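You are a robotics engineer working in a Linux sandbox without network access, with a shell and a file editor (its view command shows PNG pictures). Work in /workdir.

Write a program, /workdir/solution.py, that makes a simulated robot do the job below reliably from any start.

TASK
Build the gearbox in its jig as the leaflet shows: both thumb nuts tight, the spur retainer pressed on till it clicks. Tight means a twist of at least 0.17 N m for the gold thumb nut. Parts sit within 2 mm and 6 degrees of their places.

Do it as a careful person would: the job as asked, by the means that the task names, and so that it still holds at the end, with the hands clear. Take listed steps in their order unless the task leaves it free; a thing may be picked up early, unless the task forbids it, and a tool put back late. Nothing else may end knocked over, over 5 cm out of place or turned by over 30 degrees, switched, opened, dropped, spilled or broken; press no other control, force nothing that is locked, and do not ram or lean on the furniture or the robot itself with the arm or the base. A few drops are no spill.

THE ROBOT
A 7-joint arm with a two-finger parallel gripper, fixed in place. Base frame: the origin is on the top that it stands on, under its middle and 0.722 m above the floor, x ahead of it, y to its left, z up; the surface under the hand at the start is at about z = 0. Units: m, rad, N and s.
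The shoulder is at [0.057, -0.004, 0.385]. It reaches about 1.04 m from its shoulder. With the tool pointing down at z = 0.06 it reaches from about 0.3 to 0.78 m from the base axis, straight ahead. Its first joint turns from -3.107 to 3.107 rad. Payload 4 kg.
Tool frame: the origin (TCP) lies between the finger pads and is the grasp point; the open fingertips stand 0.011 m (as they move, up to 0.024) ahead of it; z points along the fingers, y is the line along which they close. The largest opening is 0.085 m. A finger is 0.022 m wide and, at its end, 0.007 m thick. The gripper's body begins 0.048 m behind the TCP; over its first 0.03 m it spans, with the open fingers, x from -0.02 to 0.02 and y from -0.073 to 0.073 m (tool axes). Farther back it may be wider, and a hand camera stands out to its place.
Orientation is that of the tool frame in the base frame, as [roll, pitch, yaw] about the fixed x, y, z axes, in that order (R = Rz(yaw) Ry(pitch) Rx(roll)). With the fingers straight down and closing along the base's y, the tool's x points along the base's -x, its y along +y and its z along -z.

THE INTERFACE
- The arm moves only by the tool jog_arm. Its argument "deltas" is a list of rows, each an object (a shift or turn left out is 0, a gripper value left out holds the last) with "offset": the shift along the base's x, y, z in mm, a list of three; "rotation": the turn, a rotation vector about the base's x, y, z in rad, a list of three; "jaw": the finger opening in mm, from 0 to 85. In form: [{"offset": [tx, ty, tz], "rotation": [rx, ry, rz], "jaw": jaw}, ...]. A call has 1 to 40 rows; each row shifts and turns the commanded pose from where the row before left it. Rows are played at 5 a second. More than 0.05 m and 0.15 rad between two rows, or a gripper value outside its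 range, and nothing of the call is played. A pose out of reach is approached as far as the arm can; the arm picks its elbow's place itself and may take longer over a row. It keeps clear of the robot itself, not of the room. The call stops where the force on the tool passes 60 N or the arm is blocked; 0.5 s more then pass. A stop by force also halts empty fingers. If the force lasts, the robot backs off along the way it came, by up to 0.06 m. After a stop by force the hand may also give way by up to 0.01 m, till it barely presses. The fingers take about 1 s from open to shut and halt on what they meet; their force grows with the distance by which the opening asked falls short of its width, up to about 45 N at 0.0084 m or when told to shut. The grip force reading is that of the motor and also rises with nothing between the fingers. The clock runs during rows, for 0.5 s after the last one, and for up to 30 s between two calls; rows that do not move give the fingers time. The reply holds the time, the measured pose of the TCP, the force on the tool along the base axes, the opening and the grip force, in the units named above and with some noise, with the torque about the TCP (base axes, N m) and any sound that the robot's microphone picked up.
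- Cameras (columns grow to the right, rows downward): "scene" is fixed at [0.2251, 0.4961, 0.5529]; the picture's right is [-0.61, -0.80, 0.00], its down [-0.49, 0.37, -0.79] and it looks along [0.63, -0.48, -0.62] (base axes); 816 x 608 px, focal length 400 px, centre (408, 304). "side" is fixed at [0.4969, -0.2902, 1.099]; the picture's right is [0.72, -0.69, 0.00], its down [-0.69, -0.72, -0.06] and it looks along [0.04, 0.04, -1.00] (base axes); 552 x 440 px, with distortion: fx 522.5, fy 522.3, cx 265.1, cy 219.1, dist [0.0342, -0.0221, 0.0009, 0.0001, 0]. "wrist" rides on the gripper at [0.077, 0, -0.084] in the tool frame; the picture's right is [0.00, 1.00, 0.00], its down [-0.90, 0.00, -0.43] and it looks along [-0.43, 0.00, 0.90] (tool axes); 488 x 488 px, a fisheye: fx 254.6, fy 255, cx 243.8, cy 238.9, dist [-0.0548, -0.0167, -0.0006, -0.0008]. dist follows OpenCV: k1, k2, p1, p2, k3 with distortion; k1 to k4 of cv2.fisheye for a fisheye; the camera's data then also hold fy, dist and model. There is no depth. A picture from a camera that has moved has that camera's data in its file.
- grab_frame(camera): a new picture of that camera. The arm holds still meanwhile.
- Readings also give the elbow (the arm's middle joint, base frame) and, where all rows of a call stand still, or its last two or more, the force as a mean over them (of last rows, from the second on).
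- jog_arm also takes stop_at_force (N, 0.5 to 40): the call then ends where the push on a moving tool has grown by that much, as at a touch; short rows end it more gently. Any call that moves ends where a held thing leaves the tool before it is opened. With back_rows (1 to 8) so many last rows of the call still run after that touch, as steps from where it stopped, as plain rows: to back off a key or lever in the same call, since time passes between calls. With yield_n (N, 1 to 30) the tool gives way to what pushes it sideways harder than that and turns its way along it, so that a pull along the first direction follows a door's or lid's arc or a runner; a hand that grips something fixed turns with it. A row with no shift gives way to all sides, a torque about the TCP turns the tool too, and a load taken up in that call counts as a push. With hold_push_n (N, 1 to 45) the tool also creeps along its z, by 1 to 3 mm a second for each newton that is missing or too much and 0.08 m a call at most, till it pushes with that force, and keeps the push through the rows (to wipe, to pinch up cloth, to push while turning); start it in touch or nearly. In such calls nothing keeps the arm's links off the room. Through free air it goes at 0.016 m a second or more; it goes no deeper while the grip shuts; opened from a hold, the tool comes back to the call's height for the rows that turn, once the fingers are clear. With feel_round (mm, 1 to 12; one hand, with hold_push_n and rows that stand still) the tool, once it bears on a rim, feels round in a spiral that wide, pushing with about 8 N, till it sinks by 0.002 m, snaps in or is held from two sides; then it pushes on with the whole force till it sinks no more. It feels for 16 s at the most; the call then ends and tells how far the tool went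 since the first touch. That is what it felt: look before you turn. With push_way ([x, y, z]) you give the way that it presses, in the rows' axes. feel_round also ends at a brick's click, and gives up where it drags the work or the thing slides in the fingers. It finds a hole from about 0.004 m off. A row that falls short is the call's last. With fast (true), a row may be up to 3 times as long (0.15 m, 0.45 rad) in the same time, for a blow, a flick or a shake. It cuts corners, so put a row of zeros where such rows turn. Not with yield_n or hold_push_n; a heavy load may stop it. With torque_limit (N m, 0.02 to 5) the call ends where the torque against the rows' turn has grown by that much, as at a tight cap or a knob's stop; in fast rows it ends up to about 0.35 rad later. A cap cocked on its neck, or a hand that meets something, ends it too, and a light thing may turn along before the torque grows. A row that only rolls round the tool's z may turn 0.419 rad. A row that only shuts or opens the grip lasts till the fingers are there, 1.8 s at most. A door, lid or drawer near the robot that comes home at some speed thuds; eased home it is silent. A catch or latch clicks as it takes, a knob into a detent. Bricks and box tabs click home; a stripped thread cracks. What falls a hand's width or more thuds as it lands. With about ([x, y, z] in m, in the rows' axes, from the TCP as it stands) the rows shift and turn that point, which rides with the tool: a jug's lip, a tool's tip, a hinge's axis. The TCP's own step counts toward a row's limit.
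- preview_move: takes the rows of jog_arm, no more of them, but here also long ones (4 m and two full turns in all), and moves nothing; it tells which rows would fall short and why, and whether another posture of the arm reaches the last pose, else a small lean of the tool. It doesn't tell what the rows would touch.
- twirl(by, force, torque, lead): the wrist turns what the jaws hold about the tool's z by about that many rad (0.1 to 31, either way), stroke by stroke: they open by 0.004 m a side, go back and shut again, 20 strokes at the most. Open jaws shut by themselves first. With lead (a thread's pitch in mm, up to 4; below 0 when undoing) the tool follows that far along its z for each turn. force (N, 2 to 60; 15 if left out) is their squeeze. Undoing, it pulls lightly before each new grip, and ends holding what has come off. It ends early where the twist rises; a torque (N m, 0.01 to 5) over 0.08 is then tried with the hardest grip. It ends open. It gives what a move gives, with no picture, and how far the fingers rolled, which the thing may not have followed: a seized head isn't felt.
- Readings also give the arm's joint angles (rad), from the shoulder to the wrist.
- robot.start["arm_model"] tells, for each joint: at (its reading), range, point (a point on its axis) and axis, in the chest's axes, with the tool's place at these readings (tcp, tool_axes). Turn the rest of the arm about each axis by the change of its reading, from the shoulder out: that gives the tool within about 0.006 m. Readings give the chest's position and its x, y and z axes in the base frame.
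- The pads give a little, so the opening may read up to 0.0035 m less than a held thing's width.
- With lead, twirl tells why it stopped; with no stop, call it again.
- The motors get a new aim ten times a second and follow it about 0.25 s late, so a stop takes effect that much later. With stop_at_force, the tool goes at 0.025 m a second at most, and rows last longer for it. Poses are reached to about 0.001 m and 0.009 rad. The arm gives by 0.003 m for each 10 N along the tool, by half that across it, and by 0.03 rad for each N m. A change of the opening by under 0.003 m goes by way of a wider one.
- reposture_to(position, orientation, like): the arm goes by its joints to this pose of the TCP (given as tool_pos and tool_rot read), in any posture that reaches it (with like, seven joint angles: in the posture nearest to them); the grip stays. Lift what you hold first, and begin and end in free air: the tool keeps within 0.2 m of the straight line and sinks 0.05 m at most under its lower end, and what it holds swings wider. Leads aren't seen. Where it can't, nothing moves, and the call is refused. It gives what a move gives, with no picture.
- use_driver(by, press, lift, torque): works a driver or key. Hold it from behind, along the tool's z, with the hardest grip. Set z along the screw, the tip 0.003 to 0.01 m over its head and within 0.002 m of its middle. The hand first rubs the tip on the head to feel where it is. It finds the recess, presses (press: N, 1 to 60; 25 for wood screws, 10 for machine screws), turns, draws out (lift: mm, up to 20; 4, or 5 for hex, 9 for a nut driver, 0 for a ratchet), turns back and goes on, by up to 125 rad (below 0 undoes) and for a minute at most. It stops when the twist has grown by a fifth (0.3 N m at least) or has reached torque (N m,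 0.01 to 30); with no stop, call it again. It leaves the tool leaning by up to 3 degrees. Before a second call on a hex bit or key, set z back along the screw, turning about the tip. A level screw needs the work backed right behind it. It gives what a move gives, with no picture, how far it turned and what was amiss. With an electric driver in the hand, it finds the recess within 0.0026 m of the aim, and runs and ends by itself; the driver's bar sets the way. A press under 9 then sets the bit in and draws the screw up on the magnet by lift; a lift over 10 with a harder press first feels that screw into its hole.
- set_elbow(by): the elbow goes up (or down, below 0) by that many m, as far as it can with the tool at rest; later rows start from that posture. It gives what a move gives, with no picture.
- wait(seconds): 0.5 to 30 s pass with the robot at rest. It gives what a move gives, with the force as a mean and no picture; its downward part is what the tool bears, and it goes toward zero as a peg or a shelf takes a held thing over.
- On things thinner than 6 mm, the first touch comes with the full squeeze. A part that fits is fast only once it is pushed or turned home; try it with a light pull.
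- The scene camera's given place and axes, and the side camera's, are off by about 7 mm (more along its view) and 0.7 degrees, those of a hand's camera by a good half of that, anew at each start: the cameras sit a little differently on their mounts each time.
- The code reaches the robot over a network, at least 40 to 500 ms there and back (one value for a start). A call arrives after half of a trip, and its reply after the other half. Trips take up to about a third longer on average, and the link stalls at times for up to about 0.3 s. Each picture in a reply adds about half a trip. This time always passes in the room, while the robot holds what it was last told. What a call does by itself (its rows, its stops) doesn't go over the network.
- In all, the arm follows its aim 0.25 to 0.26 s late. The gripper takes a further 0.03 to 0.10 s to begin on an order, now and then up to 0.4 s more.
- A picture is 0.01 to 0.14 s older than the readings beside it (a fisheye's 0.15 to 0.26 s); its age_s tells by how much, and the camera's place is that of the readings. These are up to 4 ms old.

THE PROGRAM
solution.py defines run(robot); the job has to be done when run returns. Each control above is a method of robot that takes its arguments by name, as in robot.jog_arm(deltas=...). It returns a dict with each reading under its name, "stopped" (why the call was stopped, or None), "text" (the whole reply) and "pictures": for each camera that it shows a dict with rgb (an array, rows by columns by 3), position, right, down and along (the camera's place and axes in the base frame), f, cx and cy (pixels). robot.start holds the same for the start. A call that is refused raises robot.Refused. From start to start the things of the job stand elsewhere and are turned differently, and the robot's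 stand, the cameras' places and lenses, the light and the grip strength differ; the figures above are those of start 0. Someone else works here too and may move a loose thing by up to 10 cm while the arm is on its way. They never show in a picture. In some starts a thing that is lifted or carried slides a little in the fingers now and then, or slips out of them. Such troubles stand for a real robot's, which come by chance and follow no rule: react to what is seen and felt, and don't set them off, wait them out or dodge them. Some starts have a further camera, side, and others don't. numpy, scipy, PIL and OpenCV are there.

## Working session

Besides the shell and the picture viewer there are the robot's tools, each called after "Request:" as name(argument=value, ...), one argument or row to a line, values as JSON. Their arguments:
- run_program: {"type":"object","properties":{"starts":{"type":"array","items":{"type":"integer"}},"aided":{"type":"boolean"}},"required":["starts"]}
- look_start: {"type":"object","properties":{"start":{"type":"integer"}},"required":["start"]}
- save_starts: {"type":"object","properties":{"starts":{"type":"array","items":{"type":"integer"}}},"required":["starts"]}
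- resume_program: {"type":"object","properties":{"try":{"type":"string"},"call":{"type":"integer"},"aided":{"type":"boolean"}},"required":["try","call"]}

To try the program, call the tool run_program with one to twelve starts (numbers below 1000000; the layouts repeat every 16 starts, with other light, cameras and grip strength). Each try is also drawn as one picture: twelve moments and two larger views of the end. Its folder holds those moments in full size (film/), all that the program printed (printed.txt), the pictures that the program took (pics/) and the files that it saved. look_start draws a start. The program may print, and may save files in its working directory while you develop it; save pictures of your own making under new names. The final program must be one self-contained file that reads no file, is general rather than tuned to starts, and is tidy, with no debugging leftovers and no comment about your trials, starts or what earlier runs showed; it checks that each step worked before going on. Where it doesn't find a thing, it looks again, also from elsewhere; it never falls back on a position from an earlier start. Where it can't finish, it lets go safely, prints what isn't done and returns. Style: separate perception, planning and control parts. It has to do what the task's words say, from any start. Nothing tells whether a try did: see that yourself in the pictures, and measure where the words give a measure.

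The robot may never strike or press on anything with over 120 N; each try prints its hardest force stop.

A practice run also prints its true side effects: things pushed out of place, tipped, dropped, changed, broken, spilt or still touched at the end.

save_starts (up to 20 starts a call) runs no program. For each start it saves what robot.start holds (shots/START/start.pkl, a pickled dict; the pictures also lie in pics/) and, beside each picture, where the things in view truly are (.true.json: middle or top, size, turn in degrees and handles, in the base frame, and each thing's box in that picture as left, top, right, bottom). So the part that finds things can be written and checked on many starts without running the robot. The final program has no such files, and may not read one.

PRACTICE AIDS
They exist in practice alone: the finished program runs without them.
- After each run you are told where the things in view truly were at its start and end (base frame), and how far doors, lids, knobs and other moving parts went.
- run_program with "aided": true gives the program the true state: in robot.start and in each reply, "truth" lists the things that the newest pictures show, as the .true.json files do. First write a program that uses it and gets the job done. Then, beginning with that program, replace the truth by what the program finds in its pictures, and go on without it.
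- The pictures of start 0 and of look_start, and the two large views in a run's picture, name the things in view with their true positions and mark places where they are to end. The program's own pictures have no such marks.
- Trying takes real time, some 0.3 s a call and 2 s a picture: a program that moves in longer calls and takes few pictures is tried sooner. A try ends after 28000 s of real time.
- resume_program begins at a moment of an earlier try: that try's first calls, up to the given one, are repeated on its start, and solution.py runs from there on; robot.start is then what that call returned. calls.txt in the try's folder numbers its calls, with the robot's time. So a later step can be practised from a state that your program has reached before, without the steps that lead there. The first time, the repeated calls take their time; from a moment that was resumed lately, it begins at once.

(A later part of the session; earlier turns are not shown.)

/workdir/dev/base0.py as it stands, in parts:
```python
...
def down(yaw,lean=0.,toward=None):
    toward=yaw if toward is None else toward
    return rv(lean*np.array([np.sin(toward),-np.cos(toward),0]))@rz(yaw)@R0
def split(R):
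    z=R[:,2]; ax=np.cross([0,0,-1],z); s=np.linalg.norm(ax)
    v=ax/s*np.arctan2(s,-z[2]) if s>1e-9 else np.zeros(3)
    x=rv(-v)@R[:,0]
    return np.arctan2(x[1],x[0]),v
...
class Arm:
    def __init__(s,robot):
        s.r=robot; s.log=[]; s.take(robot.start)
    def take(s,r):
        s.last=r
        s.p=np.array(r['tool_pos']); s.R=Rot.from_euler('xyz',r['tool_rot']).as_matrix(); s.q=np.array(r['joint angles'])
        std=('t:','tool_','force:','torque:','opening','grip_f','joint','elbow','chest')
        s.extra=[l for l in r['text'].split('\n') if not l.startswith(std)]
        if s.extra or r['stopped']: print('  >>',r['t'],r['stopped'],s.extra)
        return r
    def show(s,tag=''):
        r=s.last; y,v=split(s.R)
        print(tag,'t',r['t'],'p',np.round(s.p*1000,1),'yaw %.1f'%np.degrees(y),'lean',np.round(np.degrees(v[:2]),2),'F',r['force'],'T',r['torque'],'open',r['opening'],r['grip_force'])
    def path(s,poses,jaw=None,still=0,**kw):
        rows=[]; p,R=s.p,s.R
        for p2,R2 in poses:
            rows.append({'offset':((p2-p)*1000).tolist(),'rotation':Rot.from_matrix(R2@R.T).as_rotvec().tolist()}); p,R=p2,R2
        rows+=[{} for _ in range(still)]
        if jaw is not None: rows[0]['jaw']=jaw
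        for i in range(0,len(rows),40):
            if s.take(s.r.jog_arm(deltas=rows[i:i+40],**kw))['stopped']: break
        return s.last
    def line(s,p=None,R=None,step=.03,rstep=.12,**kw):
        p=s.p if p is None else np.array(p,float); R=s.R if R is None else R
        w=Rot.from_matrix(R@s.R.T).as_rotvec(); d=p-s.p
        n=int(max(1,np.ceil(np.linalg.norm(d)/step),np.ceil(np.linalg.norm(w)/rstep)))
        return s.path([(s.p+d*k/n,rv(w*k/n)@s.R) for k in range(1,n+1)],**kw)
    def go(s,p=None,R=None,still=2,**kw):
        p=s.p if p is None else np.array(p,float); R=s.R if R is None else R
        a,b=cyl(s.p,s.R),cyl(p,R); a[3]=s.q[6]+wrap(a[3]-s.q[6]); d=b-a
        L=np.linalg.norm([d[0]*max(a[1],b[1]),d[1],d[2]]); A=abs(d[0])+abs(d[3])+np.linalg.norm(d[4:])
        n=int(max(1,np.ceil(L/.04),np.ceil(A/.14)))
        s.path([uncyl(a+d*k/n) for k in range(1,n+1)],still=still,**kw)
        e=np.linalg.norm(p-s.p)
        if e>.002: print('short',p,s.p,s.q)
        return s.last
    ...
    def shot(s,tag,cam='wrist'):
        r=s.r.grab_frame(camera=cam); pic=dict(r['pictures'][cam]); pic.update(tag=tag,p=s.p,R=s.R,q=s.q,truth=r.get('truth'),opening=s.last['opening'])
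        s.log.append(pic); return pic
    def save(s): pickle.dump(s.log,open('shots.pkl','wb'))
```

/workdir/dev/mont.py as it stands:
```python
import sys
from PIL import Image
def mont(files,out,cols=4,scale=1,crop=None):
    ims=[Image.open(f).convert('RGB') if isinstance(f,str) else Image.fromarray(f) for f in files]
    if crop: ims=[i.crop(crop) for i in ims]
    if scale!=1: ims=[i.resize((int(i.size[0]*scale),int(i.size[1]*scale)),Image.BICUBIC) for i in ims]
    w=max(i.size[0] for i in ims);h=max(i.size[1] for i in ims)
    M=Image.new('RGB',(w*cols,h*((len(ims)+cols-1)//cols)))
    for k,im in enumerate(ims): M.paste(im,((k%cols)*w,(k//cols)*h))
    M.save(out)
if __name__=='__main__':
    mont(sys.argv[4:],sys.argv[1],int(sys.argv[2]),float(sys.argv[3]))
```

```bash
cd /workdir; ls runs/004_start8; cat > dev/vis.py <<'E'
import numpy as np, cv2, pickle, json, sys
sys.path.insert(0,'/workdir/dev')
from mont import mont
np.set_printoptions(precision=4,suppress=True,linewidth=200)
def proj(pic,P):
    d=np.asarray(P,float)-pic['position']
    x,y,z=d@pic['right'],d@pic['down'],d@pic['along']
    r=np.hypot(x,y)+1e-12
    if pic.get('model')=='fisheye':
        t=np.arctan2(r,z); k=pic['dist']; t2=t*t
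        s=t*(1+t2*(k[0]+t2*(k[1]+t2*(k[2]+t2*k[3]))))/r
    else:
        s=1/z
        if 'dist' in pic:
            r2=(r/z)**2; k=pic['dist']; s=s*(1+k[0]*r2+k[1]*r2*r2)
    return np.stack([pic['cx']+pic['f']*x*s,pic['cy']+pic.get('fy',pic['f'])*y*s],-1)
def plane(pic,c,u,v,w,h,res):
    a,b=np.meshgrid(np.arange(-w/2,w/2,res),np.arange(-h/2,h/2,res))
    uv=proj(pic,np.asarray(c)+a[...,None]*np.asarray(u)+b[...,None]*np.asarray(v)).astype(np.float32)
    return cv2.remap(pic['rgb'],uv[...,0],uv[...,1],cv2.INTER_CUBIC)
def crop(pic,P,half,scale):
    u,v=proj(pic,P); im=cv2.getRectSubPix(np.ascontiguousarray(pic['rgb']),(2*half+1,2*half+1),(float(round(u)),float(round(v))))
    return cv2.resize(im,None,fx=scale,fy=scale,interpolation=cv2.INTER_CUBIC)
def truth(i):
    T={}
    for c in ['side','scene','wrist']:
        try: L=json.load(open(f'/workdir/shots/{i}/pics/000_{c}.true.json'))['things']
        except FileNotFoundError: continue
        for t in L: T[(t['name'],tuple(t['centre']))]=t
    return list(T.values())
E
python3 - <<'E'
import sys; sys.path.insert(0,'dev')
from vis import *
L=pickle.load(open('runs/004_start8/shots.pkl','rb'))
up=np.array([0,.5,.866]); ims=[]
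for p in L[:11]:
    c=p['position']-np.array([0,-.82,.57])*.135
    ims.append(plane(p,c,[1,0,0],-up,.15,.11,.00033))
ims=ims[:4]+ims[4:8][::-1]+ims[8:]
mont(ims,'tmp/m.png',4)
for i in (0,1,9):
    for j in (i,i+16): print(j,[(t['centre'],t['yaw']) for t in truth(j) if t['name'] in('gearbox case','top shaft')], pickle.load(open(f'shots/{j}/start.pkl','rb'))['tool_pos'])
E
```

```text
calls.txt
film
film.png
pics
printed.txt
shots.pkl
solution.py
0 [([0.661, -0.125, 0.026], -28.0), ([0.72, -0.465, 0.031], -32.0)] [0.4699, -0.331, 0.2712]
16 [([0.661, -0.125, 0.026], -28.0), ([0.72, -0.465, 0.031], -32.0)] [0.5007, -0.2114, 0.3002]
1 [([0.142, 0.614, 0.026], 45.0), ([0.136, 0.393, 0.031], 98.0)] [-0.0398, 0.4487, 0.2754]
17 [([0.142, 0.614, 0.026], 45.0), ([0.136, 0.393, 0.031], 98.0)] [0.3025, 0.4516, 0.2924]
9 [([0.419, 0.238, 0.026], 112.0), ([0.329, -0.019, 0.008], 93.0)] [0.5417, -0.0429, 0.276]
25 [([0.419, 0.238, 0.026], 112.0), ([0.329, -0.019, 0.008], 93.0)] [0.4314, 0.3401, 0.2894]
```

View /workdir/tmp/m.png

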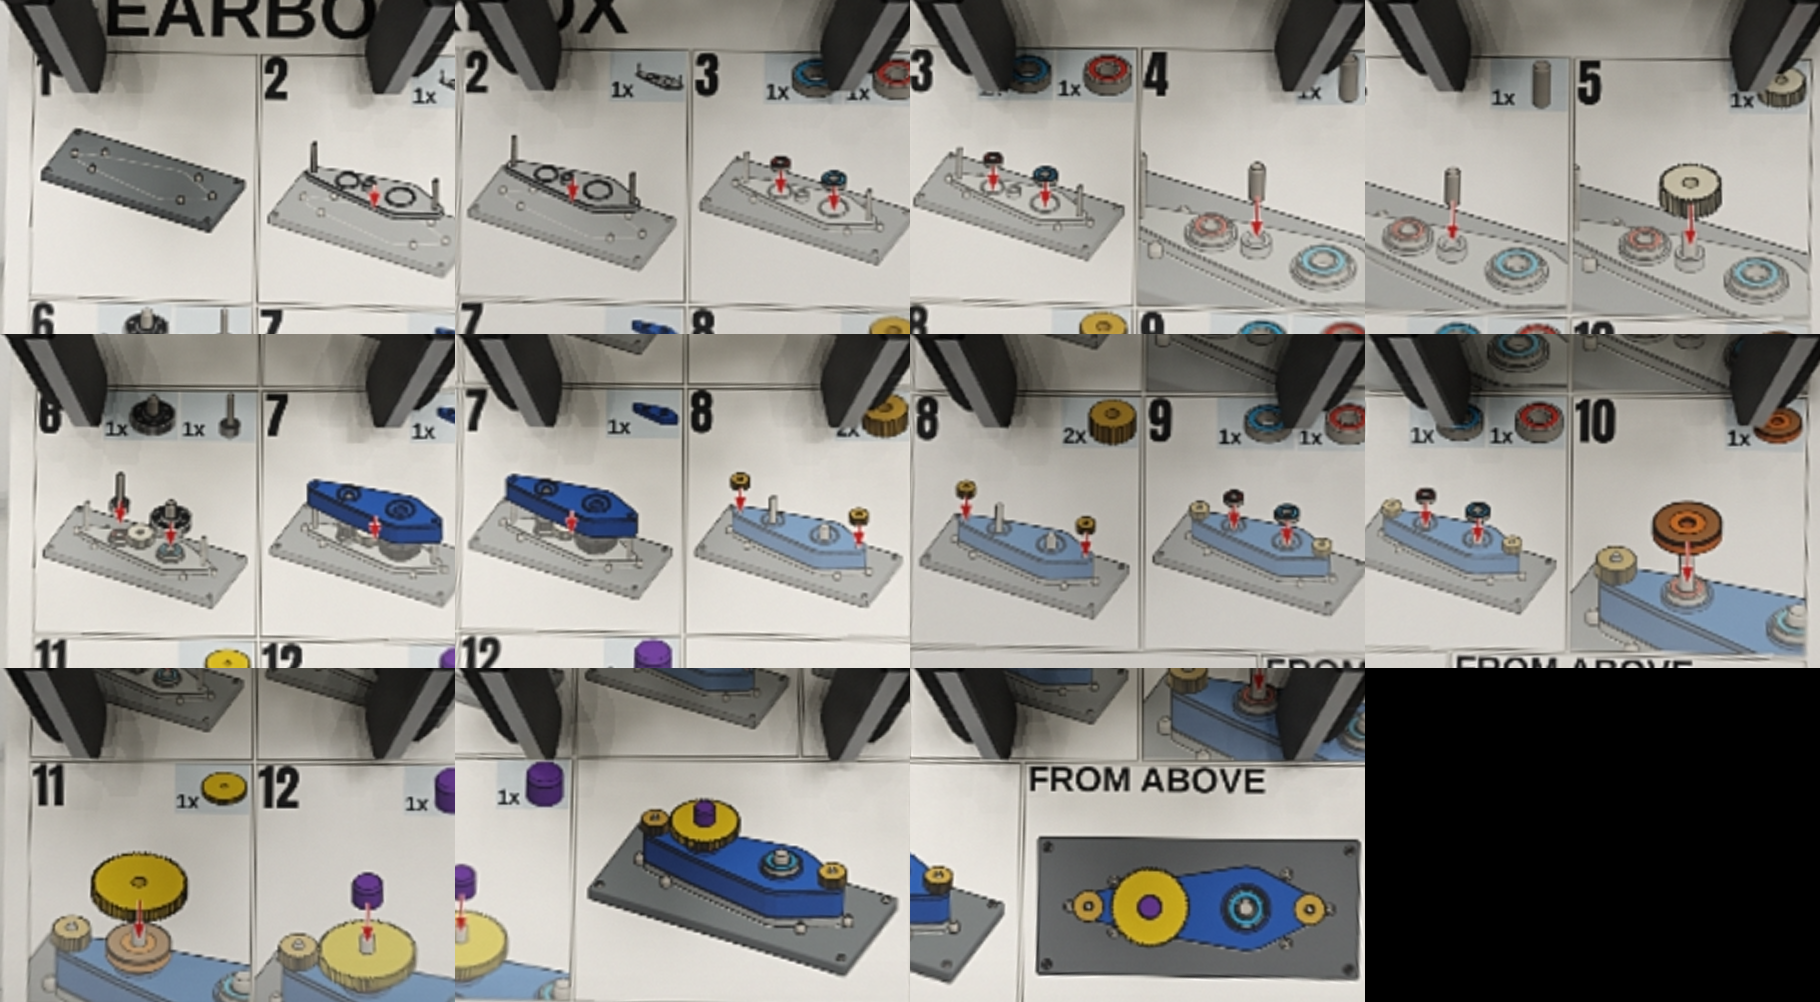

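```bash
cd /workdir
python3 - <<'E'
import sys; sys.path.insert(0,'dev')
from vis import *
L=pickle.load(open('runs/004_start8/shots.pkl','rb'))
print([p['tag'] for p in L])
mont([L[i]['rgb'] for i in (11,12,13,14,16,23)],'tmp/m.png',3,1.5,(20,0,468,380))
P=dict(diff=[.675,.033,.02],shaft=[.753,.124,.03],spur=[.691,.2,0.004],small=[.463,.058,.006])
ims=[crop(p,P[p['tag']],60,3) for p in L if p['tag'] in P]
ims+=[crop(L[26],[.402,.07,.006],60,3),crop(L[22],[.624,.225,.006],60,3)]
mont(ims,'tmp/m2.png',5)
E
```

```text
['leaf', 'leaf', 'leaf', 'leaf', 'leaf', 'leaf', 'leaf', 'leaf', 'leaf', 'leaf', 'leaf', 'case', 'case', 'jig', 'jig', 'rack', 'rack', 'diff', 'diff', 'shaft', 'shaft', 'spur', 'spur', 'cover', 'cover', 'small', 'small', 'plate', 's', 's']
```

View /workdir/tmp/m.png

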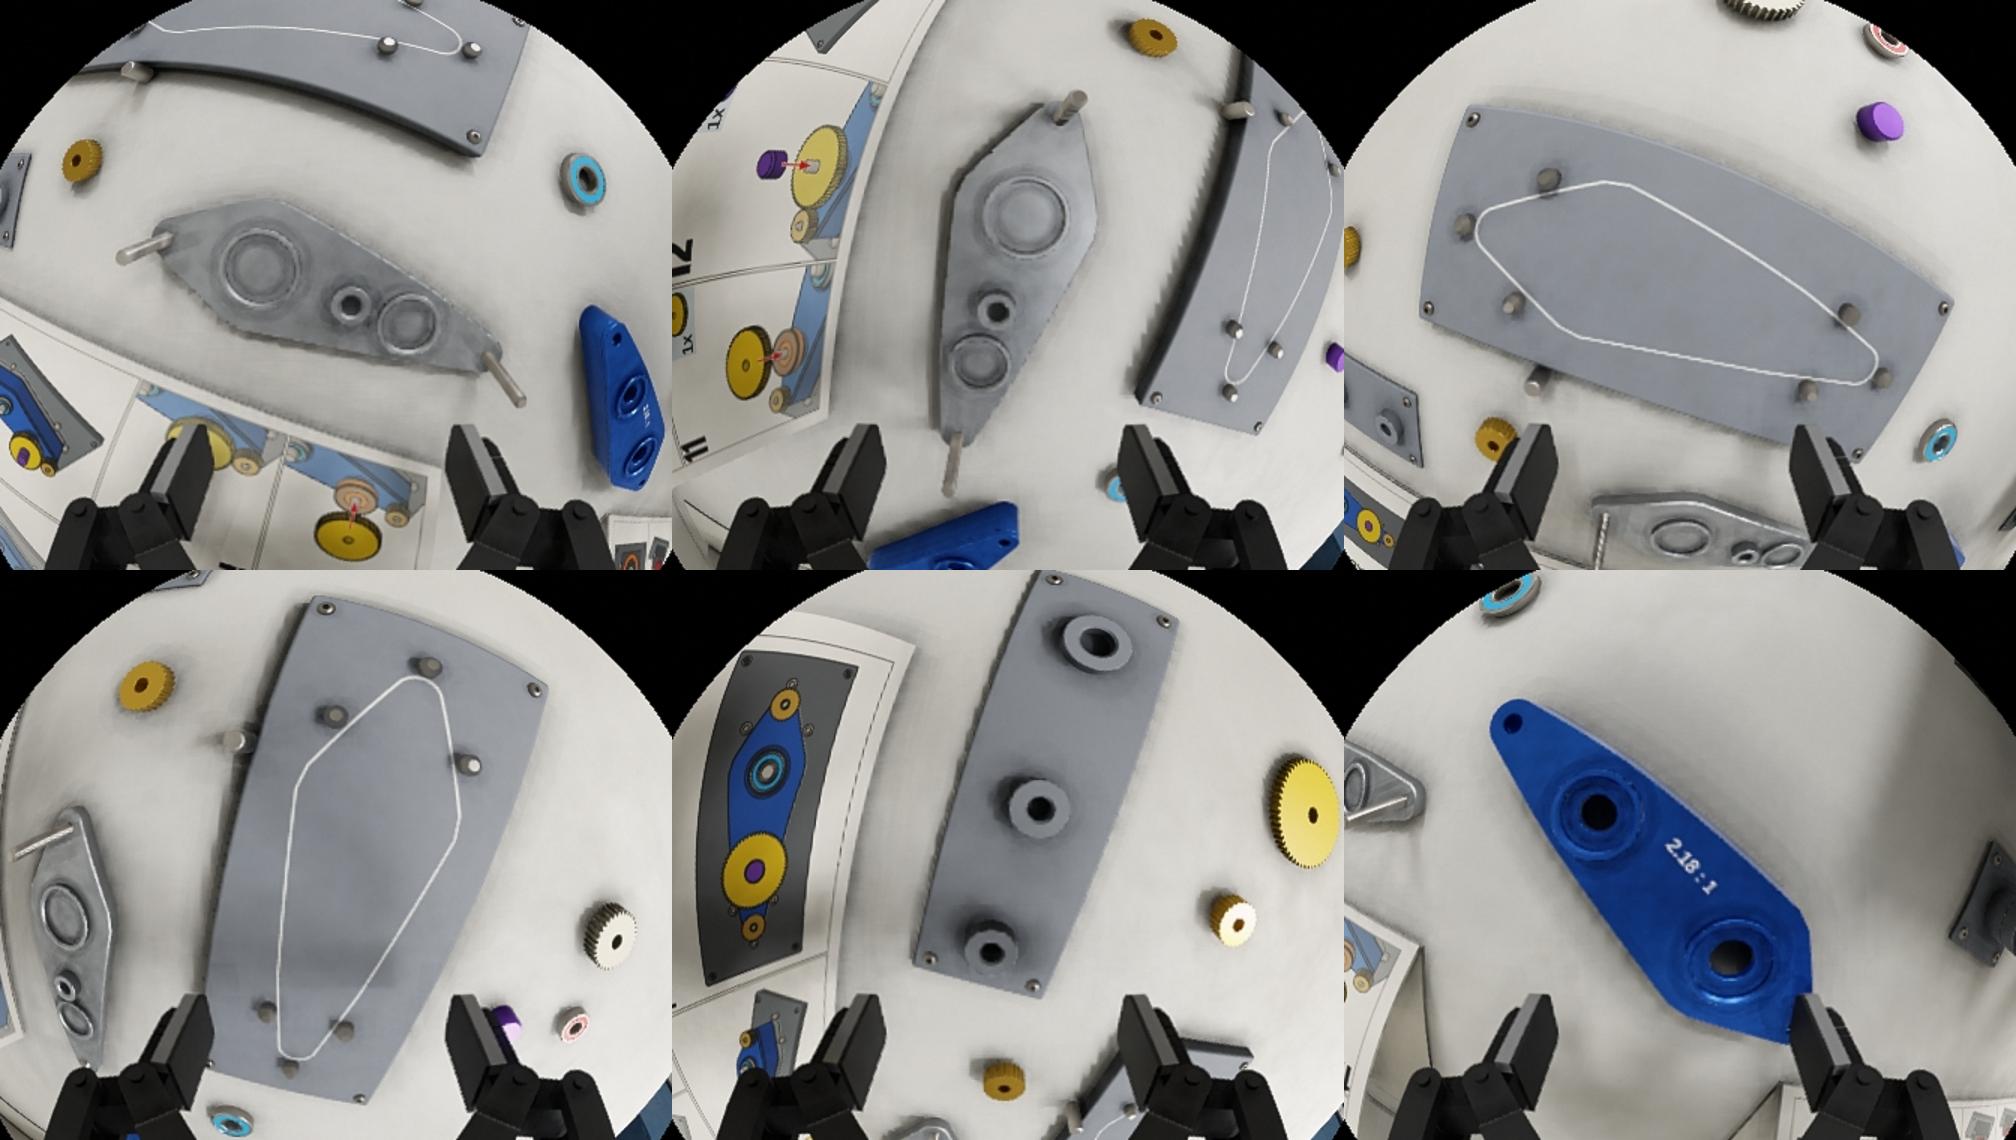

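View /workdir/tmp/m2.png

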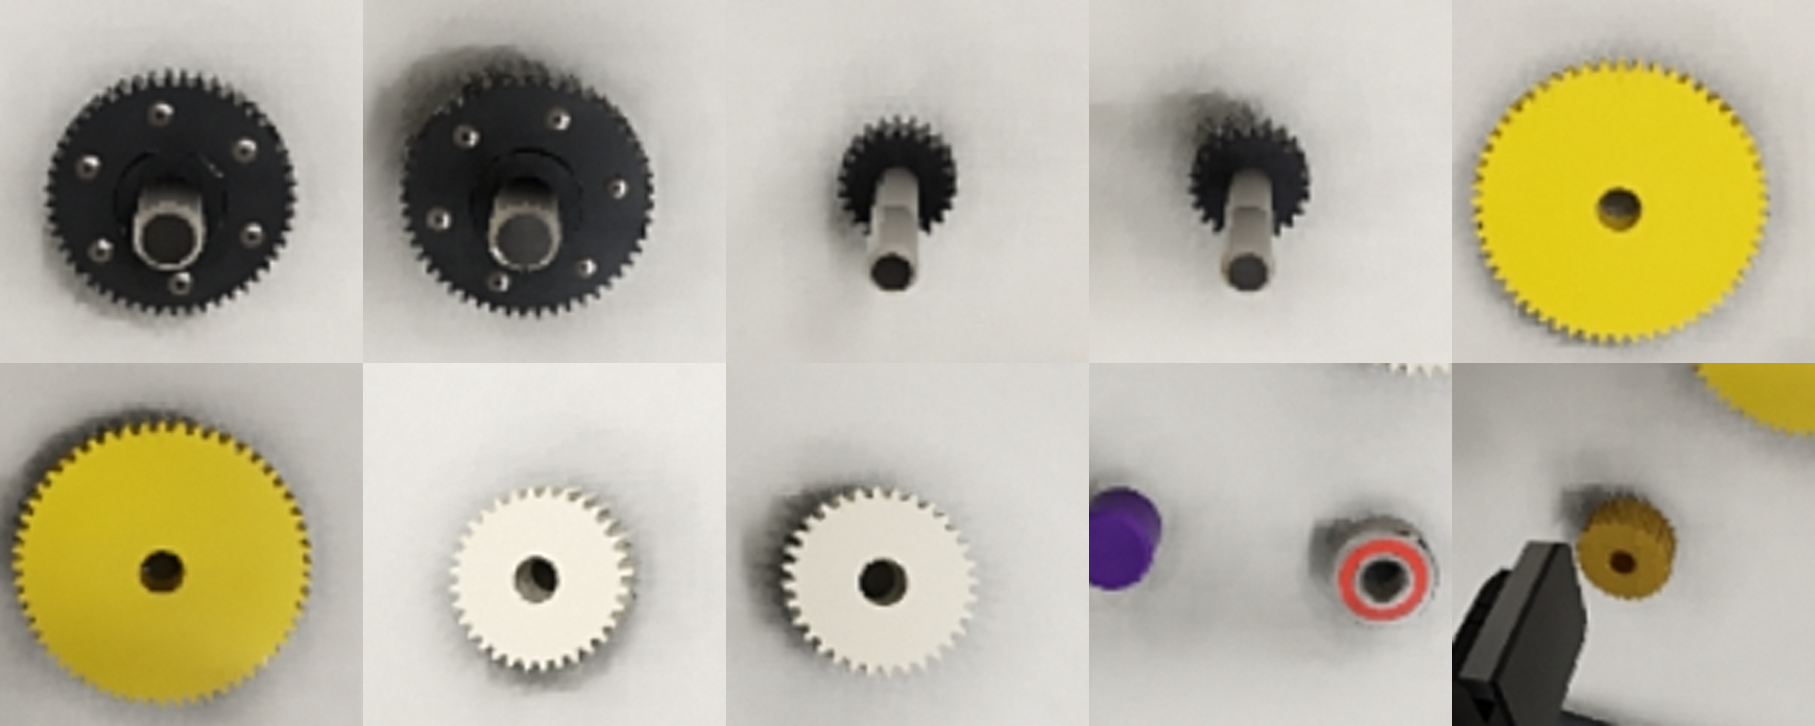

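```bash
cd /workdir; python3 - <<'E'
import sys; sys.path.insert(0,'dev')
from vis import *
from scipy.spatial.transform import Rotation as Rot
L=pickle.load(open('runs/004_start8/shots.pkl','rb'))
for p in L[:28:2]:
    R=p['R']; print(p['tag'],R.T@(p['position']-p['p'])*1000,R.T@p['along'],R.T@p['right'],p['age_s'])
mont([L[-2]['rgb'],L[-1]['rgb'],L[-3]['rgb']],'tmp/m.png',3)
E
pip list 2>/dev/null | head -60; which gcc g++ cc
```

```text
leaf [ 76.2339  -0.2039 -84.2105] [-0.4297  0.0015  0.903 ] [-0.0016  1.     -0.0024] 0.194
leaf [ 76.9462   0.3453 -83.6295] [-0.4297  0.0004  0.903 ] [-0.002   1.     -0.0013] 0.192
leaf [ 76.6371  -0.0552 -83.5658] [-0.4296  0.0002  0.903 ] [-0.0019  1.     -0.0011] 0.204
leaf [ 77.1212  -0.0724 -83.9315] [-0.4286 -0.001   0.9035] [-0.0029  1.     -0.0003] 0.199
leaf [ 76.7426   0.2615 -83.6468] [-0.4296 -0.0003  0.903 ] [-0.003   1.     -0.0011] 0.208
leaf [ 76.7598  -0.188  -83.7526] [-0.4288 -0.0008  0.9034] [-0.0019  1.     -0.    ] 0.182
case [ 77.0025  -0.7181 -83.9697] [-0.432   0.0006  0.9019] [-0.0007  0.9999 -0.0011] 0.202
jig [ 77.0497  -0.6354 -83.6452] [-0.4327  0.0003  0.9015] [-0.0009  1.     -0.0008] 0.189
rack [ 77.0863  -0.4056 -83.9563] [-0.4329 -0.0014  0.9015] [-0.003   1.      0.0002] 0.198
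diff [ 76.9337  -0.5589 -84.055 ] [-0.4327  0.0004  0.9016] [-0.0005  1.     -0.0007] 0.2
shaft [ 76.9121  -0.4418 -83.8319] [-0.4335 -0.0001  0.9012] [-0.0023  1.     -0.001 ] 0.209
spur [ 77.0902  -0.68   -84.3534] [-0.432   0.0007  0.9019] [-0.0012  1.     -0.0013] 0.185
cover [ 77.2273  -0.38   -84.0019] [-0.4323 -0.0008  0.9018] [-0.0015  1.      0.0002] 0.184
small [ 76.7742  -0.6227 -84.1055] [-0.4314  0.0001  0.9022] [-0.0009  1.     -0.0007] 0.184which: no gcc in (/usr/local/sbin:/usr/local/bin:/usr/sbin:/usr/bin:/sbin:/bin)
which: no g++ in (/usr/local/sbin:/usr/local/bin:/usr/sbin:/usr/bin:/sbin:/bin)
which: no cc in (/usr/local/sbin:/usr/local/bin:/usr/sbin:/usr/bin:/sbin:/bin)
```

View /workdir/tmp/m.png

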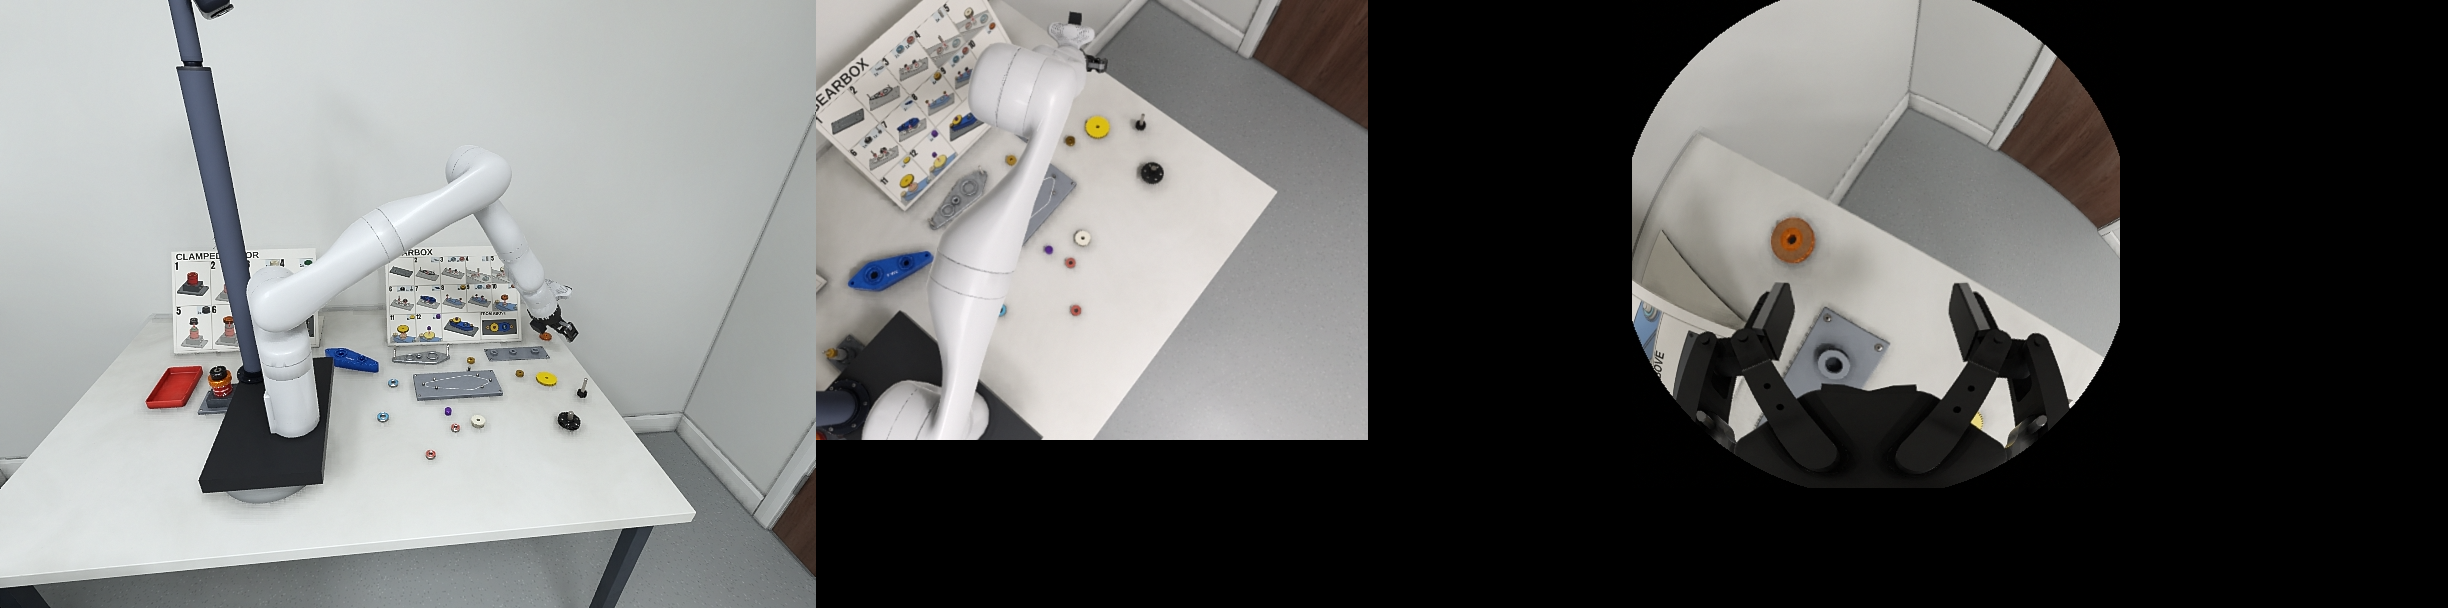

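```bash
cd /workdir; python3 - <<'E'
s=open('dev/base0.py').read()
s=s.replace("""s.r=robot; s.log=[]; s.take(robot.start)""","""s.r=robot; s.log=[]; s.take(robot.start); s.sync()
    def sync(s): s.p,s.R=s.mp,s.mR""")
s=s.replace("s.p=np.array(r['tool_pos']); s.R=Rot","s.mp=np.array(r['tool_pos']); s.mR=Rot")
s=s.replace("'elbow','chest')","'elbow','chest','mean force')")
s=s.replace("y,v=split(s.R)\n        print(tag,'t',r['t'],'p',np.round(s.p*1000,1)","y,v=split(s.mR)\n        print(tag,'t',r['t'],'p',np.round(s.mp*1000,1),'e',np.round((s.mp-s.p)*1000,1)")
s=s.replace("'F',r['force']","'F',r.get('mean force',r['force'])")
s=s.replace("""['stopped']: break
""","""['stopped']: break
        s.p,s.R=p,R
        if s.last['stopped'] or np.linalg.norm(s.mp-p)>.008: s.sync()
""")
s=s.replace("e=np.linalg.norm(p-s.p)\n        if e>.002: print('short',p,s.p,s.q)","e=np.linalg.norm(p-s.mp)\n        if e>.004: print('short',p,s.mp,s.q)")
s=s.replace("pic.update(tag=tag,p=s.p,R=s.R,","pic.update(tag=tag,p=s.mp,R=s.mR,cp=s.p,cR=s.R,")
s=s.replace("    def save(s)","    def wait(s,t=.5): return s.take(s.r.wait(seconds=t))\n    def save(s)")
open('dev/base0.py','w').write(s)
E
cat dev/base0.py > solution.py; cat >> solution.py <<'E'
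import time
def run(robot):
    a=Arm(robot)
    a.go([.4,.2,.3])
    a.go([.4,.15,.15],down(0),still=0); a.show('s0')
    for i in range(4): a.wait(.5); a.show('s')
    t=time.time(); r=robot.grab_frame(camera='wrist'); print(r.keys(),time.time()-t)
    for nm,c,views in (('jig',[.445,.205],((-2.2,.06,0),(-1.3,.12,0),(-.4,.05,0),(.4,.1,.4),(1.3,.05,0),(2.2,.12,0),(3,.06,0),(1.5,.2,0))),
                       ('case',[.361,.323],((3.14,.075,0),(0,.075,0),(-.8,.075,0),(-1.57,.065,0),(-2.1,.1,0))),
                       ('cover',[.159,.318],((-1.2,.07,0),(0,.07,0),(1.3,.07,0)))):
        for yaw,h,lean in views:
            R=down(yaw,lean); q=np.r_[c,0]-down(yaw)[:,0]*(.04+lean*.1)
            a.go([a.p[0],a.p[1],.12],still=0)
            a.go(q+[0,0,.12],R,still=0)
            a.go(q+[0,0,h],R); a.wait(.5); p=a.shot(nm); a.wait(.5)
            C=np.c_[p['right'],p['down'],p['along']]; Cn=np.array([[0,1,0],[-.9026,0,-.4305],[-.4305,0,.9026]]).T
            Rt=C@Cn.T; pt=p['position']-Rt@[.077,0,-.084]
            print(nm,'cam-read',np.round((pt-a.mp)*1000,2),np.round(Rot.from_matrix(Rt@a.mR.T).as_rotvec()*1000,1),'read-cmd',np.round((a.mp-a.p)*1000,2),np.round(Rot.from_matrix(a.mR@a.R.T).as_rotvec()*1000,1))
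    a.go([a.p[0],a.p[1],.12],jaw=0)
    for nm,p,z in (('table',[.55,.1],.035),('jig',[.445,.205],.045),('case',[.417,.323],.045),('cover',[.159,.318],.06)):
        a.go(p+[.12],down(-np.pi/2)); a.go(p+[z]); 
        a.line(p+[z-.02],step=.001,stop_at_force=3); a.show(nm); a.wait(.5); a.show(nm)
        a.line(a.p+[0,0,-.002],still=3); a.show(nm)
        a.line(a.p+[0,0,.08],still=3); a.show(nm)
    sc=robot.start['pictures']['scene']; c=sc['position']+sc['along']*.4
    print(c,sc['along'])
    a.go([.35,.2,.3],down(0),jaw=85)
    az=np.arctan2(sc['along'][1],sc['along'][0])
    for yaw,j in ((az-np.pi/2,85),(az-np.pi,85),(az-np.pi,30)):
        a.go(c-[0,0,.05],down(yaw),jaw=j); a.wait(1); a.shot('hand','scene')
    a.save()
E
```

```text
(no output)
```

Request:
run_program(
  starts=[8],
)

```text
start 8: the program ran to its end; ended at 200 s after 138 calls; force stops 0; side effects: none; picture: runs/006_start8/film.png
truly, at the start (base frame, m): gearbox case middle [0.361, 0.323, 0.026], turned 0.0 degrees; small red bearing middle [0.406, 0.045, 0.004], turned 154.0 degrees; large blue bearing middle [0.239, 0.094, 0.004], turned 164.0 degrees; small red bearing middle [0.336, -0.027, 0.004], turned -112.0 degrees; large blue bearing middle [0.272, 0.218, 0.004], turned -109.0 degrees; idler pin middle [0.486, 0.248, 0.011], turned -78.0 degrees; top shaft middle [0.753, 0.124, 0.031], turned 57.0 degrees; differential gear middle [0.675, 0.033, 0.021], turned -62.0 degrees; idler gear middle [0.463, 0.058, 0.006], turned -72.0 degrees; gearbox cover middle [0.159, 0.318, 0.016], turned 151.0 degrees; slipper plate middle [0.773, 0.407, 0.004], turned 6.0 degrees; yellow spur gear middle [0.691, 0.2, 0.004], turned -38.0 degrees; gold thumb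 nut middle [0.503, 0.296, 0.006], turned -171.0 degrees; gold thumb nut middle [0.624, 0.225, 0.006], turned 72.0 degrees; spur retainer middle [0.398, 0.097, 0.007], turned -73.0 degrees; gearbox leaflet middle [0.478, 0.483, 0.133], turned -2.0 degrees
truly, at the end (base frame, m): gearbox case middle [0.361, 0.323, 0.026], turned 0.0 degrees; small red bearing middle [0.406, 0.045, 0.004], turned 154.0 degrees; large blue bearing middle [0.239, 0.094, 0.004], turned 164.0 degrees; small red bearing middle [0.336, -0.027, 0.004], turned -112.0 degrees; large blue bearing middle [0.272, 0.218, 0.004], turned -109.0 degrees; idler pin middle [0.486, 0.248, 0.011], turned -78.0 degrees; top shaft middle [0.753, 0.124, 0.031], turned 57.0 degrees; differential gear middle [0.675, 0.033, 0.021], turned -62.0 degrees; idler gear middle [0.463, 0.058, 0.006], turned -72.0 degrees; gearbox cover middle [0.16, 0.319, 0.016], turned 151.0 degrees; slipper plate middle [0.773, 0.407, 0.004], turned 6.0 degrees; yellow spur gear middle [0.691, 0.2, 0.004], turned -38.0 degrees; gold thumb nut middle [0.503, 0.296, 0.006], turned -171.0 degrees; gold thumb nut middle [0.624, 0.225, 0.006], turned 72.0 degrees; spur retainer middle [0.398, 0.097, 0.007], turned -73.0 degrees
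ine, as far along as the tool got ["stopped in row 12: the force on the tool changed by as much as was asked; the commanded pose now lies on the row's line, as far along as the tool got"]
jig t 150.9 p [445.6 205.4  36. ] e [0. 0. 0.] yaw -90.1 lean [-0.11 -0.09] F [-0.2, -0.6, -0.5] T [0.01, 0.0, 0.01] open 0.0 30.8
jig t 152.1 p [445.6 205.4  36. ] e [0. 0. 0.] yaw -90.1 lean [-0.11 -0.09] F [-0.23, -0.07, 0.42] T [0.0, -0.01, -0.02] open 0.0 31.0
jig t 153.5 p [445.6 205.4  36. ] e [0. 0. 2.] yaw -90.1 lean [-0.   -0.09] F [-1.39, -0.84, 4.5] T [-0.01, 0.04, -0.02] open 0.0 31.0
jig t 155.4 p [445.8 205.9 114.4] e [0.2 0.5 0.4] yaw -90.1 lean [-0.11 -0.09] F [0.2, 0.1, 0.36] T [0.0, 0.02, 0.0] open 0.0 31.3
  >> 162.1 stopped in row 13: the force on the tool changed by as much as was asked; the commanded pose now lies on the row's line, as far along as the tool got ["stopped in row 13: the force on the tool changed by as much as was asked; the commanded pose now lies on the row's line, as far along as the tool got"]
case t 162.1 p [417.1 322.3  33.9] e [0. 0. 0.] yaw -89.8 lean [-0.    0.09] F [-0.8, -0.6, 0.4] T [0.01, -0.03, -0.03] open 0.0 32.6
case t 163.2 p [417.1 322.4  34. ] e [0.  0.1 0.1] yaw -89.8 lean [-0.    0.09] F [-0.86, -0.28, 0.18] T [0.05, -0.05, 0.02] open 0.0 31.1
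case t 164.7 p [417.2 322.5  33.9] e [0.1 0.2 2. ] yaw -89.8 lean [ 0.06 -0.09] F [-1.12, -0.83, 3.71] T [0.03, -0.09, -0.01] open 0.0 30.9
case t 166.6 p [416.9 322.3 110.6] e [-0.2  0.  -1.3] yaw -89.8 lean [-0.    0.09] F [-0.35, 0.13, 0.59] T [0.0, 0.05, -0.02] open 0.0 30.9
  >> 173.6 stopped in row 11: the force on the tool changed by as much as was asked; the commanded pose now lies on the row's line, as far along as the tool got ["stopped in row 11: the force on the tool changed by as much as was asked; the commanded pose now lies on the row's line, as far along as the tool got"]
cover t 173.6 p [158.  318.3  50.8] e [0. 0. 0.] yaw -90.3 lean [0.   0.03] F [0.1, -1.2, 0.3] T [0.01, 0.01, 0.0] open 0.0 31.2
cover t 174.7 p [158.1 318.4  50.8] e [0.1 0.1 0. ] yaw -90.3 lean [0.   0.03] F [-0.09, -0.18, 0.38] T [0.0, -0.01, -0.04] open 0.0 32.7
cover t 176.2 p [158.6 319.3  50.7] e [0.6 1.  1.9] yaw -90.3 lean [0.   0.03] F [-0.5, -1.35, 5.35] T [-0.05, -0.01, -0.04] open 0.0 32.9
cover t 178.1 p [158.9 318.4 128.2] e [ 0.9  0.1 -0.6] yaw -90.3 lean [0.   0.03] F [-0.09, 0.18, 0.86] T [0.03, -0.03, 0.0] open 0.0 31.0
[ 0.2542 -0.2914  0.526 ] [ 0.0838  0.8785 -0.4703]
```

```bash
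cd /workdir; head -24 $(ls -d runs/* | tail -1)/printed.txt
```

```text
s0 t 8.3 p [399.8 148.4 152.1] e [-0.2 -1.6  2.1] yaw -0.2 lean [0.03 0.11] F [0.4, -0.5, -0.5] T [0.02, 0.01, -0.01] open 0.0853 0.1
s t 9.4 p [399.5 148.7 151.8] e [-0.5 -1.3  1.8] yaw 0.0 lean [-0.02  0.11] F [0.06, 0.01, -0.19] T [0.02, -0.01, -0.02] open 0.0853 0.0
s t 10.6 p [399.5 148.7 151.8] e [-0.5 -1.3  1.8] yaw 0.0 lean [-0.02  0.11] F [-0.08, 0.17, 0.12] T [-0.04, 0.01, 0.0] open 0.0853 0.1
s t 11.8 p [399.5 148.6 151.8] e [-0.5 -1.4  1.8] yaw 0.0 lean [-0.02  0.11] F [0.14, 0.26, -0.22] T [-0.04, 0.0, -0.01] open 0.0853 0.2
s t 12.9 p [399.5 148.6 151.8] e [-0.5 -1.4  1.8] yaw 0.0 lean [-0.02  0.11] F [-0.09, -0.3, 0.02] T [0.0, -0.01, 0.0] open 0.0853 0.0
dict_keys(['stopped', 'text', 'taken', 'pictures']) 1.4997978210449219
jig cam-read [-0.26  0.51 -0.7 ] [-2.7  2.2 -1.8] read-cmd [ 0.56 -0.54  1.3 ] [-3.4  0.5  1. ]
jig cam-read [ 0.05  0.33 -0.16] [-1.7  0.8 -0.8] read-cmd [-0.6  -0.04  1.2 ] [-2.  -0.1 -2. ]
jig cam-read [-0.07  0.9   0.05] [-1.5  1.4 -0.9] read-cmd [-0.26  0.72  1.3 ] [-1.5  0.6 -0. ]
jig cam-read [-0.4   0.12 -0.16] [-1.9  2.2 -1.6] read-cmd [ 0.18 -0.45  0.6 ] [ 3.   1.3 -0.6]
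jig cam-read [-0.3   0.37  0.06] [-0.6  3.3 -2. ] read-cmd [ 0.1   0.54 -0.2 ] [ 1.8 -1.1 -1. ]
  >> 55.6 None ['out of reach, approached as far as the arm can: row 3 (row 3: joint 7 at its end (1 is at the shoulder); short by 0.005 m and 0.122 rad)']
short [0.4685 0.1727 0.12  ] [0.4434 0.1666 0.1209] [-0.307  1.653 -1.772  1.923 -1.569 -1.785  3.063]
  >> 56.5 None ['out of reach, approached as far as the arm can: row 1 (row 1: joint 7 at its end (1 is at the shoulder); short by 0.005 m and 0.14 rad)']
short [0.4685 0.1727 0.12  ] [0.4435 0.1665 0.1213] [-0.305  1.651 -1.77   1.925 -1.569 -1.785  3.061]
jig cam-read [-0.43  0.23 -0.25] [-1.9  1.6 -2.2] read-cmd [ 0.   0.  -0.1] [ 2.  -0.1  0. ]
  >> 60.8 None ['out of reach, approached as far as the arm can: row 1 (row 1: joint 7 at its end (1 is at the shoulder); short by 0.005 m and 0.14 rad)']
short [0.4846 0.1994 0.12  ] [0.4434 0.1665 0.12  ] [-0.305  1.653 -1.768  1.925 -1.567 -1.785  3.061]
  >> 61.6 None ['out of reach, approached as far as the arm can: row 1 (row 1: joint 7 at its end (1 is at the shoulder); short by 0.007 m and 0.14 rad)']
short [0.4846 0.1994 0.06  ] [0.4434 0.1665 0.12  ] [-0.305  1.653 -1.768  1.925 -1.567 -1.785  3.061]
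jig cam-read [-0.33  0.3   0.08] [-2.2  1.3 -2.3] read-cmd [0. 0. 0.] [0. 0. 0.]
jig cam-read [-0.08  0.25 -0.05] [-1.3  2.1 -1.2] read-cmd [ 0.63 -0.    0.9 ] [ 1.7 -3.7 -1. ]
  >> 72.7 None ['out of reach, approached as far as the arm can: row 1 (row 1: joint 7 at its end (1 is at the shoulder); short by 0.009 m and 0.087 rad)']
short [0.401  0.3229 0.12  ] [0.4415 0.1696 0.1198] [-0.271  1.735 -1.861  1.934 -1.513 -1.901  3.058]
```

```bash
cd /workdir; grep -E "^table|^case cam|^cover cam" runs/006_start8/printed.txt | cut -c1-170; python3 - <<'E'
import sys; sys.path.insert(0,'dev')
from vis import *
L=pickle.load(open('runs/006_start8/shots.pkl','rb'))
for p in L: print(p['tag'],p['p'],p['q'])
ims=[]
for p in L[-3:]:
    R=p['R']; u=R[:,0] if abs(R[:,0]@p['along'])<.3 else R[:,1]
    im=plane(p,p['p']+[0,0,.11],u,[0,0,-1],.26,.32,.0005).copy()
    for k in range(-12,13,2): cv2.line(im,(260+k*20,0),(260+k*20,12),(255,0,0)); cv2.putText(im,str(k*10),(248+k*20,24),0,.35,(255,0,0))
    for k in range(-4,27,2): cv2.line(im,(0,540-k*20),(12,540-k*20),(255,0,0)); cv2.putText(im,str(k*10),(14,544-k*20),0,.35,(255,0,0))
    for k in range(-12,13,2):
        for m in range(-4,27,2): im[539-m*20:541-m*20,259+k*20:261+k*20]=(255,0,0)
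    ims.append(im)
mont(ims,'tmp/m.png',3)
E
```

```text
case cam-read [-0.29  0.53  0.06] [-1.6  1.5 -0.9] read-cmd [-0.1  0.1 -0.1] [-0. -0. -1.]
case cam-read [-0.24  0.54  0.04] [-1.9  1.  -0.4] read-cmd [-0.6 -0.6  0.3] [-3.6 -3.   3. ]
case cam-read [-0.38  0.88 -0.32] [-1.4  1.7 -1.5] read-cmd [-0.03 -0.19  0.3 ] [-4.7  0.5  6. ]
case cam-read [ 0.03  0.58 -0.27] [-1.2  2.1 -1.3] read-cmd [ 1.43 -0.9   0.4 ] [-5.   3.6  3. ]
case cam-read [ 0.01  0.33 -0.38] [-1.9  2.  -0.6] read-cmd [ 0.21  0.07 -1.2 ] [-2.5  5.6  4. ]
cover cam-read [ 0.01  0.42 -0.13] [-1.6  2.5 -1.2] read-cmd [-0.71 -0.38 -0.2 ] [-5.2 -0.3  4. ]
cover cam-read [-0.51  0.28 -0.09] [-2.2  2.1 -1.3] read-cmd [ 0.  -0.8 -0.7] [-1.6 -2.   4. ]
cover cam-read [-0.24  0.15  0.02] [-1.2  1.3 -1.3] read-cmd [-0.1   0.24  1.3 ] [0.1 0.4 0. ]
table t 139.8 p [549.8  99.3  24. ] e [0. 0. 0.] yaw -89.7 lean [-0.11  0.03] F [-0.1, 0.3, 0.3] T [0.0, 0.0, -0.01] open 0.0 30.1
table t 141.0 p [549.9  99.3  24. ] e [0.1 0.  0. ] yaw -89.7 lean [-0.11  0.03] F [-0.13, -0.09, 0.26] T [0.01, -0.01, -0.01] open 0.0 31.1
table t 142.4 p [550.   99.4  24. ] e [0.2 0.1 2. ] yaw -89.7 lean [-0.11  0.03] F [-1.46, -1.74, 4.33] T [-0.01, 0.06, 0.05] open 0.0 30.3
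table t 144.3 p [549.4 101.3 102.4] e [-0.4  2.   0.4] yaw -89.7 lean [-0.11  0.03] F [-0.05, 0.04, 0.42] T [0.03, -0.02, 0.0] open 0.0 30.6
jig [0.4691 0.2368 0.0613] [ 1.098  1.121  0.962  1.791 -1.164  0.929 -1.787]
jig [0.4337 0.2435 0.1213] [ 1.129  0.895  0.876  1.88  -0.932  0.84  -1.056]
jig [0.408  0.2213 0.0514] [ 0.895  0.904  0.48   1.993 -0.913  0.475 -0.127]
jig [0.3715 0.1734 0.1006] [-0.065  1.012 -0.908  2.529 -0.927 -0.951  0.883]
jig [0.4344 0.167  0.0498] [-0.154  1.122 -0.892  1.969 -1.824 -0.806  2.889]
jig [0.4435 0.1665 0.1212] [-0.305  1.651 -1.77   1.925 -1.569 -1.785  3.061]
jig [0.4434 0.1665 0.12  ] [-0.305  1.653 -1.768  1.925 -1.567 -1.785  3.061]
jig [0.4428 0.1651 0.2009] [-0.318  1.443 -1.817  1.881 -1.766 -1.761  3.042]
case [0.4416 0.1695 0.1199] [-0.271  1.733 -1.861  1.934 -1.513 -1.901  3.058]
case [0.3204 0.3224 0.0753] [ 0.152  1.606 -1.564  1.95  -1.534 -1.583  1.045]
case [0.3331 0.3515 0.0753] [ 0.201  1.583 -1.543  1.838 -1.555 -1.55   0.309]
case [0.3624 0.3621 0.0654] [ 0.194  1.576 -1.504  1.742 -1.56  -1.508 -0.36 ]
case [0.3814 0.3576 0.0988] [ 0.166  1.503 -1.524  1.707 -1.637 -1.517 -0.822]
cover [0.1438 0.3549 0.0698] [ 0.557  1.56  -1.492  2.11  -1.545 -1.499 -0.721]
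cover [0.119  0.3172 0.0693] [ 0.581  1.614 -1.534  2.25  -1.515 -1.573  0.312]
cover [0.1482 0.2797 0.0713] [ 0.454  1.691 -1.606  2.346 -1.508 -1.681  1.646]
hand [ 0.2546 -0.2908  0.477 ] [-1.792  0.906 -2.093  1.518 -2.29  -2.011  2.969]
hand [ 0.2547 -0.2916  0.4768] [-1.983  0.576 -1.723  1.51  -2.569 -1.707  1.796]
hand [ 0.2547 -0.2916  0.4768] [-1.983  0.576 -1.723  1.51  -2.569 -1.707  1.796]
```

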